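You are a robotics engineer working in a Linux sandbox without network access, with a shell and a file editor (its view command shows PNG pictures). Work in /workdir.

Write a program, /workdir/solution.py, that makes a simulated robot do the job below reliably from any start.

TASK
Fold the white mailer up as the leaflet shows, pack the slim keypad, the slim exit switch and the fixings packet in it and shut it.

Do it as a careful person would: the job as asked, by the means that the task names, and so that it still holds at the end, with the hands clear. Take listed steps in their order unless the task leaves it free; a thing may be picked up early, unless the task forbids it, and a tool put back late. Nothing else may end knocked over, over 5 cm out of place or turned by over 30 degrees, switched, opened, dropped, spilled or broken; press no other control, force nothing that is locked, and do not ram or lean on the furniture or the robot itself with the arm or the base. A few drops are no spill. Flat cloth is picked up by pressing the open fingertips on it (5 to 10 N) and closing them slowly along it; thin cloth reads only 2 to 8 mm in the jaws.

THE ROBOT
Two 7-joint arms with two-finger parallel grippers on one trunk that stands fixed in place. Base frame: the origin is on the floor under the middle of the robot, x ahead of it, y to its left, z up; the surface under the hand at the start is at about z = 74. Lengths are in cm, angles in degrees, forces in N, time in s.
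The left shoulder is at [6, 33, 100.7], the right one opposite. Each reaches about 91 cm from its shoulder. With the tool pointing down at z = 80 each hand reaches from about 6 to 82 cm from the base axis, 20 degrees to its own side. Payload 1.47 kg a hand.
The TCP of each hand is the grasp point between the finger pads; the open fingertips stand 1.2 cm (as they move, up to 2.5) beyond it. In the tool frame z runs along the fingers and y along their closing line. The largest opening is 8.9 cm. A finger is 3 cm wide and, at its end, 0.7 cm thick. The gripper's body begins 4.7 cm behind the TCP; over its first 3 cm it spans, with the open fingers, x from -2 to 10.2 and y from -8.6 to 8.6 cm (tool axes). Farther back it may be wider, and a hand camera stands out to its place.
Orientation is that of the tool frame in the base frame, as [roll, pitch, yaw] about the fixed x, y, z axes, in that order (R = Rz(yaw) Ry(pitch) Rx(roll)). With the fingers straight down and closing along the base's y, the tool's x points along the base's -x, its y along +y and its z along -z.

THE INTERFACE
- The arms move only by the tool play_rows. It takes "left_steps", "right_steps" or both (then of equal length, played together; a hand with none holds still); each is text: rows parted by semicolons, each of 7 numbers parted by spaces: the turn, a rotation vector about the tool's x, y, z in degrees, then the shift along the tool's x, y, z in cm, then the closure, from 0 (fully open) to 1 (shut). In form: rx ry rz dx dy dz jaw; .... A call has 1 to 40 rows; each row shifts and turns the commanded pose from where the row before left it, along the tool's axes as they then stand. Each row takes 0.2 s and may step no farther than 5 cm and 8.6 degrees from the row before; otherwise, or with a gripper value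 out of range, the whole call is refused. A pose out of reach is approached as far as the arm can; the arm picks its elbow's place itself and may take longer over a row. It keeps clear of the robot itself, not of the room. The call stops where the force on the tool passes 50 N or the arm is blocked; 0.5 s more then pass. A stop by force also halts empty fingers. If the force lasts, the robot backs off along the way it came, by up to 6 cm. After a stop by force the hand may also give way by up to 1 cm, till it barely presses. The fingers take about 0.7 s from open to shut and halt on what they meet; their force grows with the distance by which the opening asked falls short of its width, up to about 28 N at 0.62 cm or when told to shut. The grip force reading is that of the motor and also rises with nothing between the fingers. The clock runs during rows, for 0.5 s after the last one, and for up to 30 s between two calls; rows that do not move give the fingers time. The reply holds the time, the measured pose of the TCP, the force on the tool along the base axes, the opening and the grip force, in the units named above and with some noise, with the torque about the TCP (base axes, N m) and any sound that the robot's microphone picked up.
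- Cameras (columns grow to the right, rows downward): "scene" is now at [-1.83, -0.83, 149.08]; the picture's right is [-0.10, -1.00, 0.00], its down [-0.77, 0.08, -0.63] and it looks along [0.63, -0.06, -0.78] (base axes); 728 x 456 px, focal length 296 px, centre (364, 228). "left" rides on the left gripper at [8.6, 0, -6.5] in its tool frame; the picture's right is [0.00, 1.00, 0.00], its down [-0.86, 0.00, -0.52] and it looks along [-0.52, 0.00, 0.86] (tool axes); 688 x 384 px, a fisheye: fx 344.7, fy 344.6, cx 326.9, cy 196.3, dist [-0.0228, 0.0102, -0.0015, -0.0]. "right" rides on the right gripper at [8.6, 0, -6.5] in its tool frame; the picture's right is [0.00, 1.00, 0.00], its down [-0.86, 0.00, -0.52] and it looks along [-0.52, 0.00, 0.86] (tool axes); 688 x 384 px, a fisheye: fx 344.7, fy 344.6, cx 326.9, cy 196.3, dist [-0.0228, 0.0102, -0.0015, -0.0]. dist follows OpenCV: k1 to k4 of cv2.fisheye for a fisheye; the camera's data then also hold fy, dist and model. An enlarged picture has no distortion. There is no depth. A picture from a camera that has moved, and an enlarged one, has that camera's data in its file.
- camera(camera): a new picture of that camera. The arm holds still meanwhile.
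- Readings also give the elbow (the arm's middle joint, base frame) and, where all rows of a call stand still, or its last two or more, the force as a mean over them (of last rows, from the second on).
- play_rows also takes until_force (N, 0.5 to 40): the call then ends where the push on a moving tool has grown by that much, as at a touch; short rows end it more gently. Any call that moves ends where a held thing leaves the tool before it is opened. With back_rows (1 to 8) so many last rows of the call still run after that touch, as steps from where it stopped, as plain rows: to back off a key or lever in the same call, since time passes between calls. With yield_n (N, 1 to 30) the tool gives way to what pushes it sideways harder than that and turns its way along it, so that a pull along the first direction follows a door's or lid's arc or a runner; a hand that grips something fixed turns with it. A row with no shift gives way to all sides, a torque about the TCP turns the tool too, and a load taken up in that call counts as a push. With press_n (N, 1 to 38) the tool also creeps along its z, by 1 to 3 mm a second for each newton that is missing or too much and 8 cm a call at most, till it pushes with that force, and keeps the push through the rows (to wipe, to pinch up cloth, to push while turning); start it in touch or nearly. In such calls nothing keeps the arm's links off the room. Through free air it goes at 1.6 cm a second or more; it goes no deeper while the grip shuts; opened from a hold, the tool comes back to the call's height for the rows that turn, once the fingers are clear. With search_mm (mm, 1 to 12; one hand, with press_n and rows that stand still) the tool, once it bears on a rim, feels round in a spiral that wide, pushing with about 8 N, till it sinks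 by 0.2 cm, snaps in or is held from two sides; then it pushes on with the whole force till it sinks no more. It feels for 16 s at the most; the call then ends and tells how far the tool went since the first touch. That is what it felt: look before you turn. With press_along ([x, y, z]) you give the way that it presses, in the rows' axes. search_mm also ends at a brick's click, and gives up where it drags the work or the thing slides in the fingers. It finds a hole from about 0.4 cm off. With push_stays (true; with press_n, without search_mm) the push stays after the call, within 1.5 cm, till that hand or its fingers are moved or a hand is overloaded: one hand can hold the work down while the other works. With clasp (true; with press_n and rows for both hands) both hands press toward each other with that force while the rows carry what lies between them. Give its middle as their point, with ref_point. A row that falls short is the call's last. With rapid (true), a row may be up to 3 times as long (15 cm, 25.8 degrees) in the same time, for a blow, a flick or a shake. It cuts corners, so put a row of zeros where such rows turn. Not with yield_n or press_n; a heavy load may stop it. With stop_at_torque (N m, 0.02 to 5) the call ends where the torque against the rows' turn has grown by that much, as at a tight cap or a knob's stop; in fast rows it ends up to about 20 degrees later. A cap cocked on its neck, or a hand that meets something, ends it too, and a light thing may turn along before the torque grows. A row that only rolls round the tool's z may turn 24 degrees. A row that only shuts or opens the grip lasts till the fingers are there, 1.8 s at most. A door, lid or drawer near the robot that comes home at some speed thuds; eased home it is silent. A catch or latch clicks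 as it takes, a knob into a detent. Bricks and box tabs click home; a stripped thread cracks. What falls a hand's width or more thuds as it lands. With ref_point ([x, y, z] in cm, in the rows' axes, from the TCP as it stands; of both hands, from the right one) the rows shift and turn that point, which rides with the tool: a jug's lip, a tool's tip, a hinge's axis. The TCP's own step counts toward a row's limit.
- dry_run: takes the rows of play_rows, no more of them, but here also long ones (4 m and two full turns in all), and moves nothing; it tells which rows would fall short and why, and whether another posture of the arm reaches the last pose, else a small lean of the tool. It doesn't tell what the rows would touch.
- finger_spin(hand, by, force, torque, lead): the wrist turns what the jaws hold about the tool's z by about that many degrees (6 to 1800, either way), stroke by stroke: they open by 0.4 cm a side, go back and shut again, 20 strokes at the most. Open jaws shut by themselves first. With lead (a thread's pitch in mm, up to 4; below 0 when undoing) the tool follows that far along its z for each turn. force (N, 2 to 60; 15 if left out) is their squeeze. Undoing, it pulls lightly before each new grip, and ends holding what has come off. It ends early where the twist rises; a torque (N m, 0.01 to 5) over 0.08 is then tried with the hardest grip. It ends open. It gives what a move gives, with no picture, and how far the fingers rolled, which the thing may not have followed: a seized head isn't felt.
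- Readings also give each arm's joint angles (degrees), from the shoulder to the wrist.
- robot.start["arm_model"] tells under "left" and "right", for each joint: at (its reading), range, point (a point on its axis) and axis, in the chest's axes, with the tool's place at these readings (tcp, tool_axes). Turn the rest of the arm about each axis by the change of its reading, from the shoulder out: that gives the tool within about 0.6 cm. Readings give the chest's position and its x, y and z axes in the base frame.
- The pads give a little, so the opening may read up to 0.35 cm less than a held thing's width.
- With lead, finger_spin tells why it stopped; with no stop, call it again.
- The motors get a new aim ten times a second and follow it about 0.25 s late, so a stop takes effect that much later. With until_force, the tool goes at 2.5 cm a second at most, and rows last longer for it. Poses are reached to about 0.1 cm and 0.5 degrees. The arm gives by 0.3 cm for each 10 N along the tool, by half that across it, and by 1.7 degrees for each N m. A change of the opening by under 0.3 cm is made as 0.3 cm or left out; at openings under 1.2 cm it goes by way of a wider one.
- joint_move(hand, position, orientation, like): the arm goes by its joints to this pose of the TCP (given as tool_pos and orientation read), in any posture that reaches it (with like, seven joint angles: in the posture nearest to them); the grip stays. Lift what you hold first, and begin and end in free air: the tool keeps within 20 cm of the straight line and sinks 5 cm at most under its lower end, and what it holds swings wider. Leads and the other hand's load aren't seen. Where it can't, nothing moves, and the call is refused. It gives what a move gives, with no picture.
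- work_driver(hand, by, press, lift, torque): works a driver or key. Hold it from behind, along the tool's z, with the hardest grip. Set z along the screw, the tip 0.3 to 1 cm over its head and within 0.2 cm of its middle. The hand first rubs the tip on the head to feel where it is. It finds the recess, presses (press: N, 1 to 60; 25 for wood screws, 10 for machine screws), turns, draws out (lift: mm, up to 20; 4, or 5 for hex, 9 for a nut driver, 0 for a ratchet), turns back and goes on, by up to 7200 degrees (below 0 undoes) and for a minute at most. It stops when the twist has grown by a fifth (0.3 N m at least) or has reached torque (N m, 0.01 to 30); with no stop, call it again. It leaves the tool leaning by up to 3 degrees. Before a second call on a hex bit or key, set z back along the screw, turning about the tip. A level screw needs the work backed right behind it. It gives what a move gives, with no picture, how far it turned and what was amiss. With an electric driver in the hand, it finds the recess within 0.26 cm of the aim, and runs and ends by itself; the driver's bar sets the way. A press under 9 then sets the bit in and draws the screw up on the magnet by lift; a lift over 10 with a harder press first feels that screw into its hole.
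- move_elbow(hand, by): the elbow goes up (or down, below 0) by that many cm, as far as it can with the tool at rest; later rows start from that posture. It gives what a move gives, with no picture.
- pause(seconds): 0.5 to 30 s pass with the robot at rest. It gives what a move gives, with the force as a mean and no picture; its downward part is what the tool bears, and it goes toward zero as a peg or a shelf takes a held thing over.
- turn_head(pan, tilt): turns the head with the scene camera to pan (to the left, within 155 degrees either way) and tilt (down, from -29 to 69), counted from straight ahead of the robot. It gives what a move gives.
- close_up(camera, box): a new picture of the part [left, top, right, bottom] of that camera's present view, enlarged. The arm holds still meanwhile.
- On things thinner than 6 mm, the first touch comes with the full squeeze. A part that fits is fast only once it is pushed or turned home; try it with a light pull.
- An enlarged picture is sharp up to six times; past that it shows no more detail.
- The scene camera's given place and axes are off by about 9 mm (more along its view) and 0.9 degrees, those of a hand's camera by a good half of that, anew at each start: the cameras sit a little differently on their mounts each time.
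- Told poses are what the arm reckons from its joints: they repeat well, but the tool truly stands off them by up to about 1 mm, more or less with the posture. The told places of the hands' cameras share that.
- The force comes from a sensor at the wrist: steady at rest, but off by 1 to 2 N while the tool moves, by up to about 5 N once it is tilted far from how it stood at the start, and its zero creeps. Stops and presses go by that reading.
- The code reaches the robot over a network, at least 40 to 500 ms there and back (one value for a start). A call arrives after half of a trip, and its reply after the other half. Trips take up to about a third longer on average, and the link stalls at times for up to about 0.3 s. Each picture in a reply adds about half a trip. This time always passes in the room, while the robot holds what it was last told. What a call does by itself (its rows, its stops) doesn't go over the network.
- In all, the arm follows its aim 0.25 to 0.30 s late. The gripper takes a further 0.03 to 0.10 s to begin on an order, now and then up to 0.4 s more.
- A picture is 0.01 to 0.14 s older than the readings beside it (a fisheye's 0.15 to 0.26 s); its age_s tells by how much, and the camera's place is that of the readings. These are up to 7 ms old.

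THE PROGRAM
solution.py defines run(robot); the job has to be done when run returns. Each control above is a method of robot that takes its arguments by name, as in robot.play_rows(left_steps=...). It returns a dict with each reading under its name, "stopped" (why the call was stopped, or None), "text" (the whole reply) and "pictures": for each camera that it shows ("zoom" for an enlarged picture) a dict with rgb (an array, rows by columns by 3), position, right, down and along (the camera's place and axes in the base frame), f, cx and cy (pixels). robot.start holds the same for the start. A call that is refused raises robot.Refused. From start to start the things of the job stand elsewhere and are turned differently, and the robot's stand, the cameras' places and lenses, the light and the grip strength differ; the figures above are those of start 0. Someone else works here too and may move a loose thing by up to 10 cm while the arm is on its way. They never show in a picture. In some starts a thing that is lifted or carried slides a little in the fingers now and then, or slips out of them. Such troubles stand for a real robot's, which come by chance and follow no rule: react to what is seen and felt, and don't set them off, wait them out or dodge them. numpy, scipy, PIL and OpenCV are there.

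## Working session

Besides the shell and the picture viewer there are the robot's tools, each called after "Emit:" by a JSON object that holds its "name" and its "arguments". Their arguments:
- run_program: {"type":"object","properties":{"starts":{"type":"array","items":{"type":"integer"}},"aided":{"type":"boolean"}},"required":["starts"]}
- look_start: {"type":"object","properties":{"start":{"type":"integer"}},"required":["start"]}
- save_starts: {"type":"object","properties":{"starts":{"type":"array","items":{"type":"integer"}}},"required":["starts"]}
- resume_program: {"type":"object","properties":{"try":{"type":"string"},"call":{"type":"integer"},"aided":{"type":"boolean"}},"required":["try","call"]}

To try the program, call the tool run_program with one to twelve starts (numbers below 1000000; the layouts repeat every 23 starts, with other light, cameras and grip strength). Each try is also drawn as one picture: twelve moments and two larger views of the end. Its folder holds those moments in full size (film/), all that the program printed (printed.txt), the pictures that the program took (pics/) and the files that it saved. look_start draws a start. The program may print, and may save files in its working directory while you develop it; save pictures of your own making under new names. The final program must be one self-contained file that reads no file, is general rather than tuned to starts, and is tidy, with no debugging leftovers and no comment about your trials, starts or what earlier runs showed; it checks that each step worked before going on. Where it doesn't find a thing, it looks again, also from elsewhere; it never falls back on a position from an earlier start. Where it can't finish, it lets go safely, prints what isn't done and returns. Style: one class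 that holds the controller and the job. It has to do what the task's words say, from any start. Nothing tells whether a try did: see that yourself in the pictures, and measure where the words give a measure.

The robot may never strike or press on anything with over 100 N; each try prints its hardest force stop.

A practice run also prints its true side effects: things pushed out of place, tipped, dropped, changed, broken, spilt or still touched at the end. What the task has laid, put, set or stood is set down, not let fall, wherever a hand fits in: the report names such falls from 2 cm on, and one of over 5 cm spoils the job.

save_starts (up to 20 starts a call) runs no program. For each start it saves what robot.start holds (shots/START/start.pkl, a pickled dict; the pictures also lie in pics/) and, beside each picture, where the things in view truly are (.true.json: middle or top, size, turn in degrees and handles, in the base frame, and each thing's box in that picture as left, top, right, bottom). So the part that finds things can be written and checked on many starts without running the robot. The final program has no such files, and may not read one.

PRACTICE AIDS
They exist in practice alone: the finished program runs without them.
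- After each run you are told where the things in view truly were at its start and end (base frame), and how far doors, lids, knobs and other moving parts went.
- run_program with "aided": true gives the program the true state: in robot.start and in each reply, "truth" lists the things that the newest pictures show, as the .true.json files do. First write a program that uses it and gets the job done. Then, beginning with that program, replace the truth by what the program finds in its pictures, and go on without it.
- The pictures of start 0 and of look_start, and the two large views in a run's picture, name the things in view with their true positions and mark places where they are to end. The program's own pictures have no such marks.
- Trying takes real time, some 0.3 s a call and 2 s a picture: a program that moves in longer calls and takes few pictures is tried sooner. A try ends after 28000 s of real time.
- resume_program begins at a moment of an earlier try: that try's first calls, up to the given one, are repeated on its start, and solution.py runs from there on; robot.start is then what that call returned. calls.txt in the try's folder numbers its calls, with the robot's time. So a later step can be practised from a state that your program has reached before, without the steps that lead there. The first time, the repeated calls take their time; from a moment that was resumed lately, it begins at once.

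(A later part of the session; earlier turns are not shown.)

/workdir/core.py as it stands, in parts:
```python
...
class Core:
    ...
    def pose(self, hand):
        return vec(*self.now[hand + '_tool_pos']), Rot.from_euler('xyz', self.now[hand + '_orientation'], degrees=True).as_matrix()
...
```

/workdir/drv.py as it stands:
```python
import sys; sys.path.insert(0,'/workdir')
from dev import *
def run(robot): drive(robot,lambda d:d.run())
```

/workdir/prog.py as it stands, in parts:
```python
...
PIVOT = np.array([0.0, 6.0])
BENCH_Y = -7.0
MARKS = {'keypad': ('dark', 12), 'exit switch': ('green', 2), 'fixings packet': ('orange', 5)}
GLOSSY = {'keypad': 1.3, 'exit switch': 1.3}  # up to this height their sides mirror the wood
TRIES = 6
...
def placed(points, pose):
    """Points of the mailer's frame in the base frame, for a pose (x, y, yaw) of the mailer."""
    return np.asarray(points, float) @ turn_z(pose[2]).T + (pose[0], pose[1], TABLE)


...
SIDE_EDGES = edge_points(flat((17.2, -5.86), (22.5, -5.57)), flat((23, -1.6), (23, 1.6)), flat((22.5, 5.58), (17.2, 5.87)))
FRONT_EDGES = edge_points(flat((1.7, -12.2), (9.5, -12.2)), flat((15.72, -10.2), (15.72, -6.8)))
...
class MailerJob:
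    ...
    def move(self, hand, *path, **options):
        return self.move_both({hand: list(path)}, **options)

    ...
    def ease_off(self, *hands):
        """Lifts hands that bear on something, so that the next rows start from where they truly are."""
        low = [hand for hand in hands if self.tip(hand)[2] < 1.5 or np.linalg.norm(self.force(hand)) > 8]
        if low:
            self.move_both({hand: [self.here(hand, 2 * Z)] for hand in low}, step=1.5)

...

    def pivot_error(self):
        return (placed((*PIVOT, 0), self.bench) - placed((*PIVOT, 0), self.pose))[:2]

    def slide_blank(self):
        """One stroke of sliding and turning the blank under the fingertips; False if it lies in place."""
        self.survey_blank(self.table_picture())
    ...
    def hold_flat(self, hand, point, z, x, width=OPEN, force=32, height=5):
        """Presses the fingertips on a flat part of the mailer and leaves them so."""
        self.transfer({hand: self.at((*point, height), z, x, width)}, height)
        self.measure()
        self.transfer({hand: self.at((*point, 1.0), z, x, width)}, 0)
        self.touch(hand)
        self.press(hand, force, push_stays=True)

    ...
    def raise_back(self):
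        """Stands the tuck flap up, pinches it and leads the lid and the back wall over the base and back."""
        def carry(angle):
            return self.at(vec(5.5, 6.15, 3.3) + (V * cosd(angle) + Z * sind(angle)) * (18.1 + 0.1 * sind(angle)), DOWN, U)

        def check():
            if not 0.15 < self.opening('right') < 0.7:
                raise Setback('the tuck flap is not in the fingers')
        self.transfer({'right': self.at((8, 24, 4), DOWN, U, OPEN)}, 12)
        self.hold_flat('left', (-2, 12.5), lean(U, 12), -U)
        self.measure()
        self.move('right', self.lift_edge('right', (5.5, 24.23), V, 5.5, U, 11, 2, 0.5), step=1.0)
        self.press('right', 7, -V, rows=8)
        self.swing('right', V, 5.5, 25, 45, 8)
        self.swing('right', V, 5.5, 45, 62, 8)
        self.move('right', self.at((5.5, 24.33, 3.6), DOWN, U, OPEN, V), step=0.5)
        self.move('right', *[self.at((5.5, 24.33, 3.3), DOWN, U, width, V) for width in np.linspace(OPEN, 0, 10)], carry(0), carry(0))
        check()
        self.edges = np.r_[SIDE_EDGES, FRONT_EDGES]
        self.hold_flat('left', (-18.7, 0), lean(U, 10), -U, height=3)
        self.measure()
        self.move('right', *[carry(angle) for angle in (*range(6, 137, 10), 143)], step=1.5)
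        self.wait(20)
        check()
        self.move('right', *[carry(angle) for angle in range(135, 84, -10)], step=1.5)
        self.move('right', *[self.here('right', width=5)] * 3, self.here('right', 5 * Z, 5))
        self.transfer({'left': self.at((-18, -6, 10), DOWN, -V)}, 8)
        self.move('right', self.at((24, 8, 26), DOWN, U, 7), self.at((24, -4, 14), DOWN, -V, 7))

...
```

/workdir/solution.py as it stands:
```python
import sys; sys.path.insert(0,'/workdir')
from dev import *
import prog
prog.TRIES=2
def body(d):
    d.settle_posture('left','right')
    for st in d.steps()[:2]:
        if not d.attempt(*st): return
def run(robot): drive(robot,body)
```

```bash
cd /workdir && for s in 105 128 107; do echo == $s; awk '/STEP raising the back/{f=1} f' runs/069_start$s/log.txt | cut -c1-330 | head -28; done; grep -n "settle_posture" runs/069_start105/log.txt | cut -c1-260 | head -12; cat kin.py
```

```text
== 105
STEP raising the back wall @ 118
119 t254 raise_back/transfer:448 R[8.2 24.1 4.7] F[-0.2 -0.0 0.4] w8.85 g0 M 48.7 -6.1 -91.9  |  q1 59 26 60 -24 66 118
120 t254 raise_back/transfer:448 R[8.2 24.0 4.0] F[-0.3 -0.0 0.2] w8.85 g0 M 48.7 -6.1 -91.9  |  q1 59 26 61 -24 65 118
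121 t263 hold_flat/transfer:448 L[-1.9 12.7 4.7] F[-0.1 0.1 -0.3] w8.63 g0 M 48.7 -6.1 -91.9  |  q12 49 26 81 -12 49 125
   SEE raise_back/hold_flat:763 measure  err u 0.17 v -0.05 yaw -0.0
123 t265 hold_flat/transfer:448 L[-1.8 12.4 0.9] F[-0.1 0.1 -0.2] w8.63 g0 M 48.7 -6.1 -91.9  |  q13 52 25 82 -12 44 125
124 t267 hold_flat/touch:424 L[-1.7 12.4 0.6] F[-0.0 0.1 0.5] w8.66 g0 M 48.7 -6.1 -91.7  |  q13 52 25 81 -12 44 125
125 t268 hold_flat/press:431 L[-1.6 12.6 0.5] F[-5.3 -7.2 21.7] w8.97 g8 M 48.7 -6.1 -91.7  |  q13 53 25 80 -12 45 124
   SEE raise_back:850 measure  err u 0.19 v 0.01 yaw -0.3
127 t270 lift_edge/transfer:448 R[6.1 25.7 3.5] F[0.1 -0.3 0.7] w8.85 g0 M 48.8 -6.2 -91.7  right hand out of reach, approached as far as the arm can: row 2 (row 2: the arm is stretched; short by 0.5 cm and 0.0 degrees) |  q9 74 24 32 -22 79 114
RETREAT Setback('a pose is out of reach')
128 t271 retreat/back_off:817 R[6.1 25.6 6.5] F[-0.5 -0.2 0.0] w8.85 g0 M 48.8 -6.2 -91.7  right hand out of reach, approached as far as the arm can: row 5 (row 5: the arm is stretched; short by 1.0 cm and 0.0 degrees) |  q12 76 24 21 -22 87 112
129 t274 retreat/back_off:817 L[-3.5 12.4 7.8] F[-0.1 0.2 -0.4] w8.63 g0 M 48.7 -6.0 -91.5  |  q10 44 27 84 -9 51 123
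130 t275 retreat/rise:1135 R[6.4 25.5 8.9] F[-0.4 -0.3 0.0] w8.85 g0 M 48.7 -6.0 -91.5  right hand out of reach, approached as far as the arm can: row 2 (row 2: the arm is stretched; short by 2.5 cm and 0.0 degrees) |  q12 73 22 22 -20 88 112
131 t277 retreat/rise:1135 L[-3.5 12.3 26.0] F[-0.1 -0.1 0.0] w8.63 g0 M 48.7 -6.0 -91.5  |  q12 36 27 65 -5 76 123
132 t286 retreat/settle_posture:459 R[26.1 -3.1 26.1] F[-0.1 -0.3 -0.1] w8.85 g0 M 48.7 -6.0 -91.5  |  q-7 -16 7 126 2 71 -142
133 t288 retreat/settle_posture:459 R[26.1 -3.0 26.0] F[-0.3 0.1 0.0] w8.85 g0 M 48.7 -6.0 -91.5  |  q15 -17 -12 127 -4 70 -175
134 t292 retreat/settle_posture:461 R[26.1 -3.0 26.0] F[-0.3 -0.1 -0.2] w8.85 g0 M 48.7 -6.0 -91.5  |  q-91 55 119 123 -46 91 -138
135 t301 retreat/settle_posture:459 L[-37.8 -4.8 25.8] F[-0.0 0.1 -0.2] w8.63 g0 M 48.7 -6.0 -91.5  |  q6 -17 -5 127 1 70 -134
136 t303 retreat/settle_posture:459 L[-38.0 -4.7 26.0] F[0.1 -0.1 -0.5] w8.63 g0 M 48.7 -6.0 -91.5  |  q12 -17 -9 126 -3 70 -176
137 t307 retreat/settle_posture:461 L[-37.9 -4.7 25.9] F[0.2 0.1 -0.4] w8.63 g0 M 48.7 -6.0 -91.5  |  q-91 55 119 123 -46 91 -138
138 t310 aside/transfer:448 R[46.1 -2.5 26.1] F[-0.4 0.1 -0.1] w8.85 g0 M 48.7 -6.0 -91.5  |  q-104 64 115 113 -56 100 -162
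139 t312 aside/transfer:448 L[-57.8 -5.8 25.9] F[0.3 0.2 -0.2] w8.63 g0 M 48.7 -6.0 -92.0  |  q-104 63 115 114 -55 100 -162
140 t314 aside/transfer:448 L[-57.8 -5.7 25.9] F[0.1 0.0 -0.2] w8.63 g0 R[46.1 -2.1 26.0] F[-0.2 -0.4 -0.1] w8.85 g0 M 48.7 -6.0 -92.0  |  q-104 63 115 113 -55 100 -162 -104 64 115 113 -56 100 -162
   SEE prepare/clear_table:656 survey bench [ 48.45  -7.   -90.  ]  err u 0.11 v 0.05 yaw 0.2
142 t318 aside/transfer:448 L[-57.8 -5.7 25.9] F[0.1 0.1 -0.3] w8.63 g0 R[46.1 -2.0 26.1] F[-0.2 -0.4 -0.1] w8.85 g0 M 48.7 -6.0 -92.0  |  q-104 63 115 113 -55 100 -162 -104 64 115 113 -56 100 -162
   SEE prepare/slide_blank:737 survey bench [ 48.45  -7.   -90.  ]  err u 0.11 v 0.05 yaw 0.2
144 t322 prepare/settle_posture:459 L[-37.8 -4.8 25.8] F[0.0 0.0 -0.2] w8.63 g0 M 48.7 -6.0 -91.5  |  q-91 55 119 123 -46 92 -138
== 128
STEP raising the back wall @ 94
95 t241 raise_back/transfer:448 R[8.1 24.0 4.2] F[-0.3 -0.3 0.5] w8.68 g0 M 48.5 -6.6 -92.1  |  q0 58 26 62 -24 65 118
96 t242 raise_back/transfer:448 R[8.0 24.0 3.9] F[0.0 -0.1 0.5] w8.68 g0 M 48.5 -6.6 -92.1  |  q0 58 26 62 -24 65 118
97 t251 hold_flat/transfer:448 L[-2.1 12.6 5.5] F[-0.2 -0.6 0.3] w8.89 g0 M 48.5 -6.6 -92.1  |  q12 48 26 81 -12 49 125
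98 t252 hold_flat/transfer:448 L[-2.0 12.5 5.0] F[-0.4 -0.4 0.6] w8.89 g0 M 48.5 -6.6 -92.1  |  q12 48 26 81 -12 49 125
   SEE raise_back/hold_flat:763 measure  err u 0.08 v -0.15 yaw 0.0
100 t255 hold_flat/transfer:448 L[-1.9 12.3 0.9] F[-0.1 -0.9 0.4] w8.89 g0 M 48.5 -6.6 -92.1  |  q14 52 25 82 -12 44 125
101 t257 hold_flat/touch:424 L[-1.9 12.3 0.6] F[-0.2 -0.3 1.1] w8.89 g0 M 48.5 -6.6 -92.1  |  q14 52 25 82 -12 44 125
102 t258 hold_flat/press:431 L[-1.9 12.4 0.6] F[-4.9 -7.8 23.8] w8.92 g1 M 48.6 -6.7 -92.1  |  q14 53 24 81 -12 44 125
   SEE raise_back:850 measure  err u 0.06 v -0.11 yaw 0.0
104 t261 lift_edge/transfer:448 R[5.4 26.0 1.0] F[-0.4 -0.2 0.8] w8.68 g0 M 48.6 -6.7 -92.4  |  q12 80 21 23 -20 81 112
105 t263 lift_edge/touch:424 R[5.5 26.0 0.3] F[0.7 -0.6 2.0] w8.68 g0 M 48.6 -6.7 -92.4  |  q12 81 21 23 -20 81 112
106 t266 lift_edge/press:431 R[5.5 25.2 0.5] F[-0.7 10.0 0.0] w8.84 g5 M 48.6 -6.6 -92.8 TF=3 |  q7 70 22 43 -21 72 115
107 t269 lift_edge/swing:823 R[5.6 25.0 2.3] F[-0.5 10.8 -0.4] w8.84 g5 M 48.5 -6.6 -93.0 TF=16 |  q6 67 22 46 -21 72 116
108 t271 lift_edge/swing:823 R[5.4 21.2 3.5] F[-0.2 -0.1 0.6] w8.68 g0 M 48.5 -6.6 -93.0 TF=7 |  q3 56 23 66 -20 65 119
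109 t273 lift_edge/wait:349 L[-1.8 12.5 0.5] F[-5.3 -9.5 31.3] w9.00 g2 R[5.4 21.2 3.4] F[0.0 -0.2 0.5] w8.68 g0 M 48.5 -6.6 -93.0 TF=7 |  q14 54 24 80 -12 45 124 3 56 23 66 -20 65 119
110 t275 lift_edge/transfer:448 R[5.3 26.2 0.9] F[-0.3 -0.1 0.4] w8.68 g0 M 48.5 -6.6 -93.0 TF=7 |  q13 81 17 21 -16 82 110
111 t277 lift_edge/touch:424 R[5.2 26.2 0.3] F[0.6 0.1 1.8] w8.68 g1 M 48.5 -6.6 -93.0 TF=7 |  q13 80 16 23 -15 80 110
112 t280 lift_edge/press:431 R[5.2 25.2 0.7] F[-2.3 8.1 1.9] w8.84 g5 M 48.5 -6.6 -93.0 TF=11 |  q9 68 17 45 -16 70 114
113 t283 lift_edge/swing:823 R[5.2 24.6 2.4] F[-2.3 9.2 0.0] w8.84 g4 M 48.5 -6.6 -93.2 TF=30 |  q8 65 17 49 -16 70 114
114 t286 lift_edge/swing:823 R[5.2 22.7 4.4] F[-1.1 5.2 2.9] w8.79 g4 M 48.5 -6.6 -93.2 TF=60 |  q7 57 18 60 -15 67 115
115 t287 lift_edge/wait:349 L[-1.8 12.5 0.5] F[-3.9 -9.2 30.9] w9.00 g2 R[5.2 22.7 4.4] F[-1.0 4.9 3.1] w8.79 g4 M 48.5 -6.6 -93.2 TF=60 |  q14 53 24 80 -12 45 124 7 57 18 60 -15 67 115
116 t289 raise_back/lift_edge:836 R[5.1 24.6 2.8] F[-0.3 0.2 -0.2] w8.68 g0 M 48.5 -6.6 -93.2 TF=32 |  q9 66 17 46 -15 72 113
117 t291 raise_back:851 R[5.3 26.1 0.9] F[-0.1 -0.0 0.9] w8.68 g0 M 48.5 -6.6 -93.2 TF=30 |  q12 77 16 28 -14 79 111
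118 t293 raise_back/press:431 R[5.2 24.4 1.2] F[-1.7 3.4 1.9] w8.76 g2 M 48.5 -6.6 -93.2 TF=34 |  q9 65 16 50 -15 68 114
119 t296 raise_back/swing:823 R[5.3 22.9 2.6] F[-1.9 5.6 2.6] w8.79 g4 M 48.5 -6.6 -93.2 TF=55 |  q8 59 17 59 -15 66 115
120 t298 raise_back/swing:823 R[5.3 21.4 3.4] F[-1.3 4.3 1.8] w8.76 g2 M 48.5 -6.6 -93.2 TF=74 |  q7 54 17 67 -14 63 116
121 t300 raise_back:855 R[5.3 19.9 3.4] F[-1.3 5.4 -1.5] w8.76 g2 M 48.5 -6.6 -93.2  |  q6 49 17 76 -15 57 118
== 107
STEP raising the back wall @ 95
96 t195 raise_back/transfer:448 R[7.8 24.0 4.1] F[-0.4 0.1 0.5] w8.68 g0 M 48.3 -7.7 -91.5  |  q-1 57 26 64 -24 64 117
97 t204 hold_flat/transfer:448 L[-2.0 12.4 5.6] F[-0.1 -0.1 0.1] w8.88 g0 M 48.3 -7.7 -91.5  |  q15 48 25 80 -10 49 126
98 t204 hold_flat/transfer:448 L[-2.1 12.4 5.1] F[0.0 -0.1 0.2] w8.88 g0 M 48.3 -7.7 -91.5  |  q14 48 26 81 -12 48 127
   SEE raise_back/hold_flat:763 measure  err u 0.03 v -0.16 yaw 0.2
100 t206 hold_flat/transfer:448 L[-2.0 12.3 0.9] F[-0.3 -0.0 -0.1] w8.88 g0 M 48.3 -7.7 -91.5  |  q14 52 25 81 -12 44 126
101 t208 hold_flat/touch:424 L[-2.0 12.2 0.6] F[-0.1 -0.3 0.2] w8.88 g0 M 48.4 -7.7 -91.5  |  q15 53 24 81 -12 44 126
102 t209 hold_flat/press:431 L[-2.1 12.3 0.5] F[-5.6 -7.1 22.4] w8.92 g1 M 48.6 -7.9 -91.5  |  q15 54 24 80 -12 45 126
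   SEE raise_back:850 measure  err u -0.05 v -0.24 yaw 0.1
104 t211 lift_edge/transfer:448 R[5.4 25.9 0.9] F[-0.0 0.3 -0.4] w8.68 g0 M 48.6 -7.9 -91.5  |  q9 77 24 29 -22 79 112
105 t213 lift_edge/touch:424 R[5.4 25.9 0.2] F[0.1 0.3 0.0] w8.68 g0 M 48.6 -7.9 -91.5  |  q9 76 23 32 -22 77 112
106 t215 lift_edge/press:431 R[5.4 25.2 0.5] F[-0.6 9.9 -0.8] w8.88 g5 M 48.5 -7.8 -91.9 TF=3 |  q5 69 24 46 -23 70 115
107 t218 lift_edge/swing:823 R[5.4 24.7 2.3] F[-0.3 9.1 -1.5] w8.84 g4 M 48.5 -7.8 -92.1 TF=23 |  q5 66 24 49 -22 71 116
108 t220 lift_edge/swing:823 R[5.5 23.1 4.5] F[0.9 6.9 1.8] w8.84 g5 M 48.5 -7.8 -92.1 TF=51 |  q2 59 25 60 -22 68 117
109 t221 lift_edge/wait:349 L[-2.0 12.4 0.5] F[-5.8 -8.9 31.0] w8.96 g2 R[5.5 23.1 4.5] F[0.9 7.1 1.9] w8.84 g4 M 48.5 -7.8 -92.1 TF=51 |  q15 54 24 79 -12 45 125 2 59 25 60 -22 68 117
110 t222 raise_back/lift_edge:836 R[5.2 24.8 2.8] F[0.1 0.1 -0.2] w8.68 g0 M 48.5 -7.8 -92.1 TF=24 |  q6 67 24 46 -22 73 115
111 t224 raise_back:851 R[5.2 26.0 0.8] F[-0.4 0.2 -0.3] w8.68 g0 M 48.5 -7.8 -92.1 TF=24 |  q10 78 22 26 -21 80 111
112 t227 raise_back/press:431 R[5.1 24.6 1.1] F[-1.8 5.1 0.6] w8.76 g3 M 48.5 -7.8 -92.1 TF=28 |  q5 67 23 48 -22 70 115
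113 t229 raise_back/swing:823 R[5.2 23.3 2.7] F[-2.2 6.5 1.6] w8.84 g4 M 48.5 -7.8 -92.1 TF=49 |  q4 62 24 57 -21 68 116
114 t231 raise_back/swing:823 R[5.2 21.9 3.6] F[-1.5 5.1 2.4] w8.80 g4 M 48.5 -7.8 -92.1 TF=68 |  q2 57 24 64 -21 65 117
115 t232 raise_back:855 R[5.3 19.8 3.4] F[-2.0 5.2 0.2] w8.76 g3 M 48.5 -7.8 -92.1 TF=93 |  q0 50 24 78 -22 57 120
116 t236 raise_back:856 R[5.3 24.2 3.2] F[0.6 2.8 1.5] w0.32 g22 M 48.5 -7.8 -92.4  |  q4 59 22 58 -21 67 116
117 t236 transfer/ease_off:437 L[-2.1 12.3 0.6] F[1.6 0.5 4.4] w8.92 g1 M 48.3 -7.9 -91.9  |  q15 53 24 81 -12 44 126
118 t239 hold_flat/transfer:448 L[-19.2 0.1 2.8] F[-0.3 0.1 -0.1] w8.88 g0 M 48.2 -8.2 -91.0  |  q-7 21 31 130 -2 29 113
   SEE raise_back/hold_flat:763 measure  err u -0.05 v -0.23 yaw -0.1
120 t241 hold_flat/transfer:448 L[-18.8 -0.1 1.0] F[-0.1 0.3 -0.5] w8.88 g0 M 48.1 -8.2 -91.0  |  q-5 23 29 131 -4 25 114
121 t243 hold_flat/touch:424 L[-18.8 -0.1 0.6] F[-0.3 0.1 0.4] w8.88 g0 M 48.1 -8.2 -91.0  |  q-4 24 28 131 -5 24 115
122 t244 hold_flat/press:431 L[-18.8 0.1 0.5] F[-5.8 -10.1 31.3] w8.96 g1 M 48.1 -8.2 -91.0  |  q-3 24 27 130 -5 26 115
1:1 t2 settle_posture:459 L[-21.6 -21.4 26.0] F[-0.3 -0.1 0.2] w8.89 g0 M 56.5 3.9 -112.5  |  q32 -19 -27 126 -9 71 -171
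2:2 t6 settle_posture:461 L[-21.6 -21.4 26.0] F[-0.1 0.2 0.1] w8.89 g0 M 56.5 3.9 -112.5  |  q-91 55 119 123 -45 91 -138
3:3 t7 settle_posture:459 R[37.6 3.1 26.0] F[-0.3 -0.0 -0.3] w8.89 g0 M 56.5 3.9 -112.5  |  q-101 43 121 124 -36 83 -146
4:4 t8 settle_posture:461 R[37.5 3.1 26.0] F[-0.0 -0.2 -0.1] w8.89 g0 M 56.5 3.9 -112.5  |  q-91 55 119 123 -46 91 -138
34:36 t70 retreat/settle_posture:459 R[37.5 3.4 26.1] F[-0.1 -0.2 -0.1] w8.89 g0 M 56.5 3.9 -113.0  |  q-99 45 120 124 -38 84 -145
35:37 t71 retreat/settle_posture:461 R[37.5 3.5 26.0] F[0.1 0.0 -0.2] w8.89 g0 M 56.5 3.9 -113.0  |  q-97 48 120 124 -40 86 -143
36:38 t73 retreat/settle_posture:459 L[-21.6 -21.4 26.0] F[-0.2 -0.1 0.0] w8.89 g0 M 56.5 3.9 -112.5  |  q-91 55 119 123 -46 91 -139
37:39 t74 retreat/settle_posture:461 L[-21.6 -21.4 26.0] F[-0.3 -0.0 0.3] w8.89 g0 M 56.5 3.9 -112.5  |  q-91 55 119 123 -46 91 -139
105:115 t232 prepare/settle_posture:459 L[-38.0 -4.9 26.0] F[-0.3 -0.1 -0.1] w8.63 g0 M 48.7 -6.1 -91.9  |  q76 -39 -58 124 -33 80 -149
106:116 t238 prepare/settle_posture:461 L[-38.0 -5.0 25.9] F[-0.2 -0.1 -0.1] w8.63 g0 M 48.7 -6.1 -91.9  |  q-91 55 119 123 -46 91 -138
107:117 t240 prepare/settle_posture:459 R[26.0 -2.8 26.0] F[-0.5 -0.2 0.1] w8.85 g0 M 48.7 -6.1 -91.9  |  q76 -39 -58 124 -33 81 -149
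108:118 t245 prepare/settle_posture:461 R[26.0 -2.8 26.0] F[-0.3 0.1 0.2] w8.85 g0 M 48.7 -6.1 -91.9  |  q-91 55 119 123 -46 91 -138
import numpy as np, pickle
from scipy.spatial.transform import Rotation as Rot
def rod(a,t):
    K=np.array([[0,-a[2],a[1]],[a[2],0,-a[0]],[-a[1],a[0],0]])
    return np.eye(3)+np.sin(t)*K+(1-np.cos(t))*K@K
class Arm:
    def __init__(s,m,chest=(0,0,100.7)):
        s.at=np.array(m['at']);s.rng=np.array(m['range']);s.pt=np.array(m['point'])+chest
        s.ax=np.array(m['axis']);s.ax/=np.linalg.norm(s.ax,axis=1)[:,None]
        s.tcp=np.array(m['tcp'])+chest;s.R0=Rot.from_matrix(np.array(m['tool_axes']).T).as_matrix()
    def fk(s,q):
        R=np.eye(3);t=np.zeros(3);pts=[];axs=[]
        for i in range(7):
            pts.append(R@s.pt[i]+t);axs.append(R@s.ax[i])
            Q=rod(s.ax[i],np.radians(q[i]-s.at[i]))
            t=R@(s.pt[i]-Q@s.pt[i])+t;R=R@Q
        return R@s.tcp+t,R@s.R0,np.array(pts),np.array(axs)
    def ik(s,p,R,q,it=60,center=0.0):
        q=np.array(q,float);mid=s.rng.mean(1);half=(s.rng[:,1]-s.rng[:,0])/2
        for k in range(it):
            t,Rt,pts,axs=s.fk(q)
            e=np.r_[p-t,20*Rot.from_matrix(R@Rt.T).as_rotvec()]
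            J=np.vstack([np.cross(axs,t-pts).T,20*axs.T])
            Jp=J.T@np.linalg.inv(J@J.T+0.5*np.eye(6))
            dq=np.degrees(Jp@e)
            if center and k<it-10:
                g=-center*((q-mid)/half)**5*10
                dq+=g-Jp@(J@g)
            m=np.abs(dq).max()
            if m>15:dq*=15/m
            q=np.clip(q+dq,s.rng[:,0]+1,s.rng[:,1]-1)
            if not center and np.linalg.norm(e)<0.01:break
        t,Rt,_,_=s.fk(q)
        return q,np.linalg.norm(np.r_[p-t,20*Rot.from_matrix(R@Rt.T).as_rotvec()])
def arms():
    d=pickle.load(open('/workdir/shots/0/start.pkl','rb'))
    return {h:Arm(d['arm_model'][h]) for h in ('left','right')}
if __name__=='__main__':
    A=arms();np.set_printoptions(precision=2,suppress=True)
    for h in A:
        t,R,p,a=A[h].fk(np.zeros(7));print(h,t,'\n',R,'\n',np.c_[p,a])
    print(A['right'].fk([168.3, -56.2, -125.8, 62.4, -25.2, 105.7, -143.4])[::2])
```

```bash
cd /workdir && python - <<'E'
s=open('prog.py').read()
s=s.replace("""BENCH_Y = -7.0
""","""BENCH_Y = -7.0
FARTHEST = 45.0  # with the base panel no farther off, the right arm reaches beyond the flat tuck flap
""")
s=s.replace("""    def pivot_error(self):
        return (placed((*PIVOT, 0), self.bench) - placed((*PIVOT, 0), self.pose))[:2]
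""","""    def pivot_error(self):
        \"\"\"The way of the flat blank to its place, or to a nearer one for a start if the table stands far off.\"\"\"
        goal = np.clip(FARTHEST, self.bench[0] - 8, self.bench[0]), *self.bench[1:]
        return (placed((*PIVOT, 0), goal) - placed((*PIVOT, 0), self.pose))[:2]
""")
s=s.replace("""        self.edges = np.r_[SIDE_EDGES, FRONT_EDGES]
        self.hold_flat('left', (-18.7, 0)""","""        self.edges = np.r_[SIDE_EDGES, FRONT_EDGES]
        self.ease_off('left')
        self.pose[0] = max(self.pose[0], self.bench[0] - 0.3)
        self.move('right', carry(0), step=0.4)
        self.hold_flat('left', (-18.7, 0)""")
s=s.replace('''"""Stands the tuck flap up, pinches it and leads the lid and the back wall over the base and back."""''','''"""Stands the tuck flap up, draws the blank into place by it and leads the lid and the back wall over the base and back."""''')
open('prog.py','w').write(s)
E
diff prog.py prog_v5.py; cp drv.py solution.py
```

```text
30d29
< FARTHEST = 45.0  # with the base panel no farther off, the right arm reaches beyond the flat tuck flap
734,736c733
<         """The way of the flat blank to its place, or to a nearer one for a start if the table stands far off."""
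<         goal = np.clip(FARTHEST, self.bench[0] - 8, self.bench[0]), *self.bench[1:]
<         return (placed((*PIVOT, 0), goal) - placed((*PIVOT, 0), self.pose))[:2]
---
>         return (placed((*PIVOT, 0), self.bench) - placed((*PIVOT, 0), self.pose))[:2]
844c841
<         """Stands the tuck flap up, draws the blank into place by it and leads the lid and the back wall over the base and back."""
---
>         """Stands the tuck flap up, pinches it and leads the lid and the back wall over the base and back."""
862,864d858
<         self.ease_off('left')
<         self.pose[0] = max(self.pose[0], self.bench[0] - 0.3)
<         self.move('right', carry(0), step=0.4)
```

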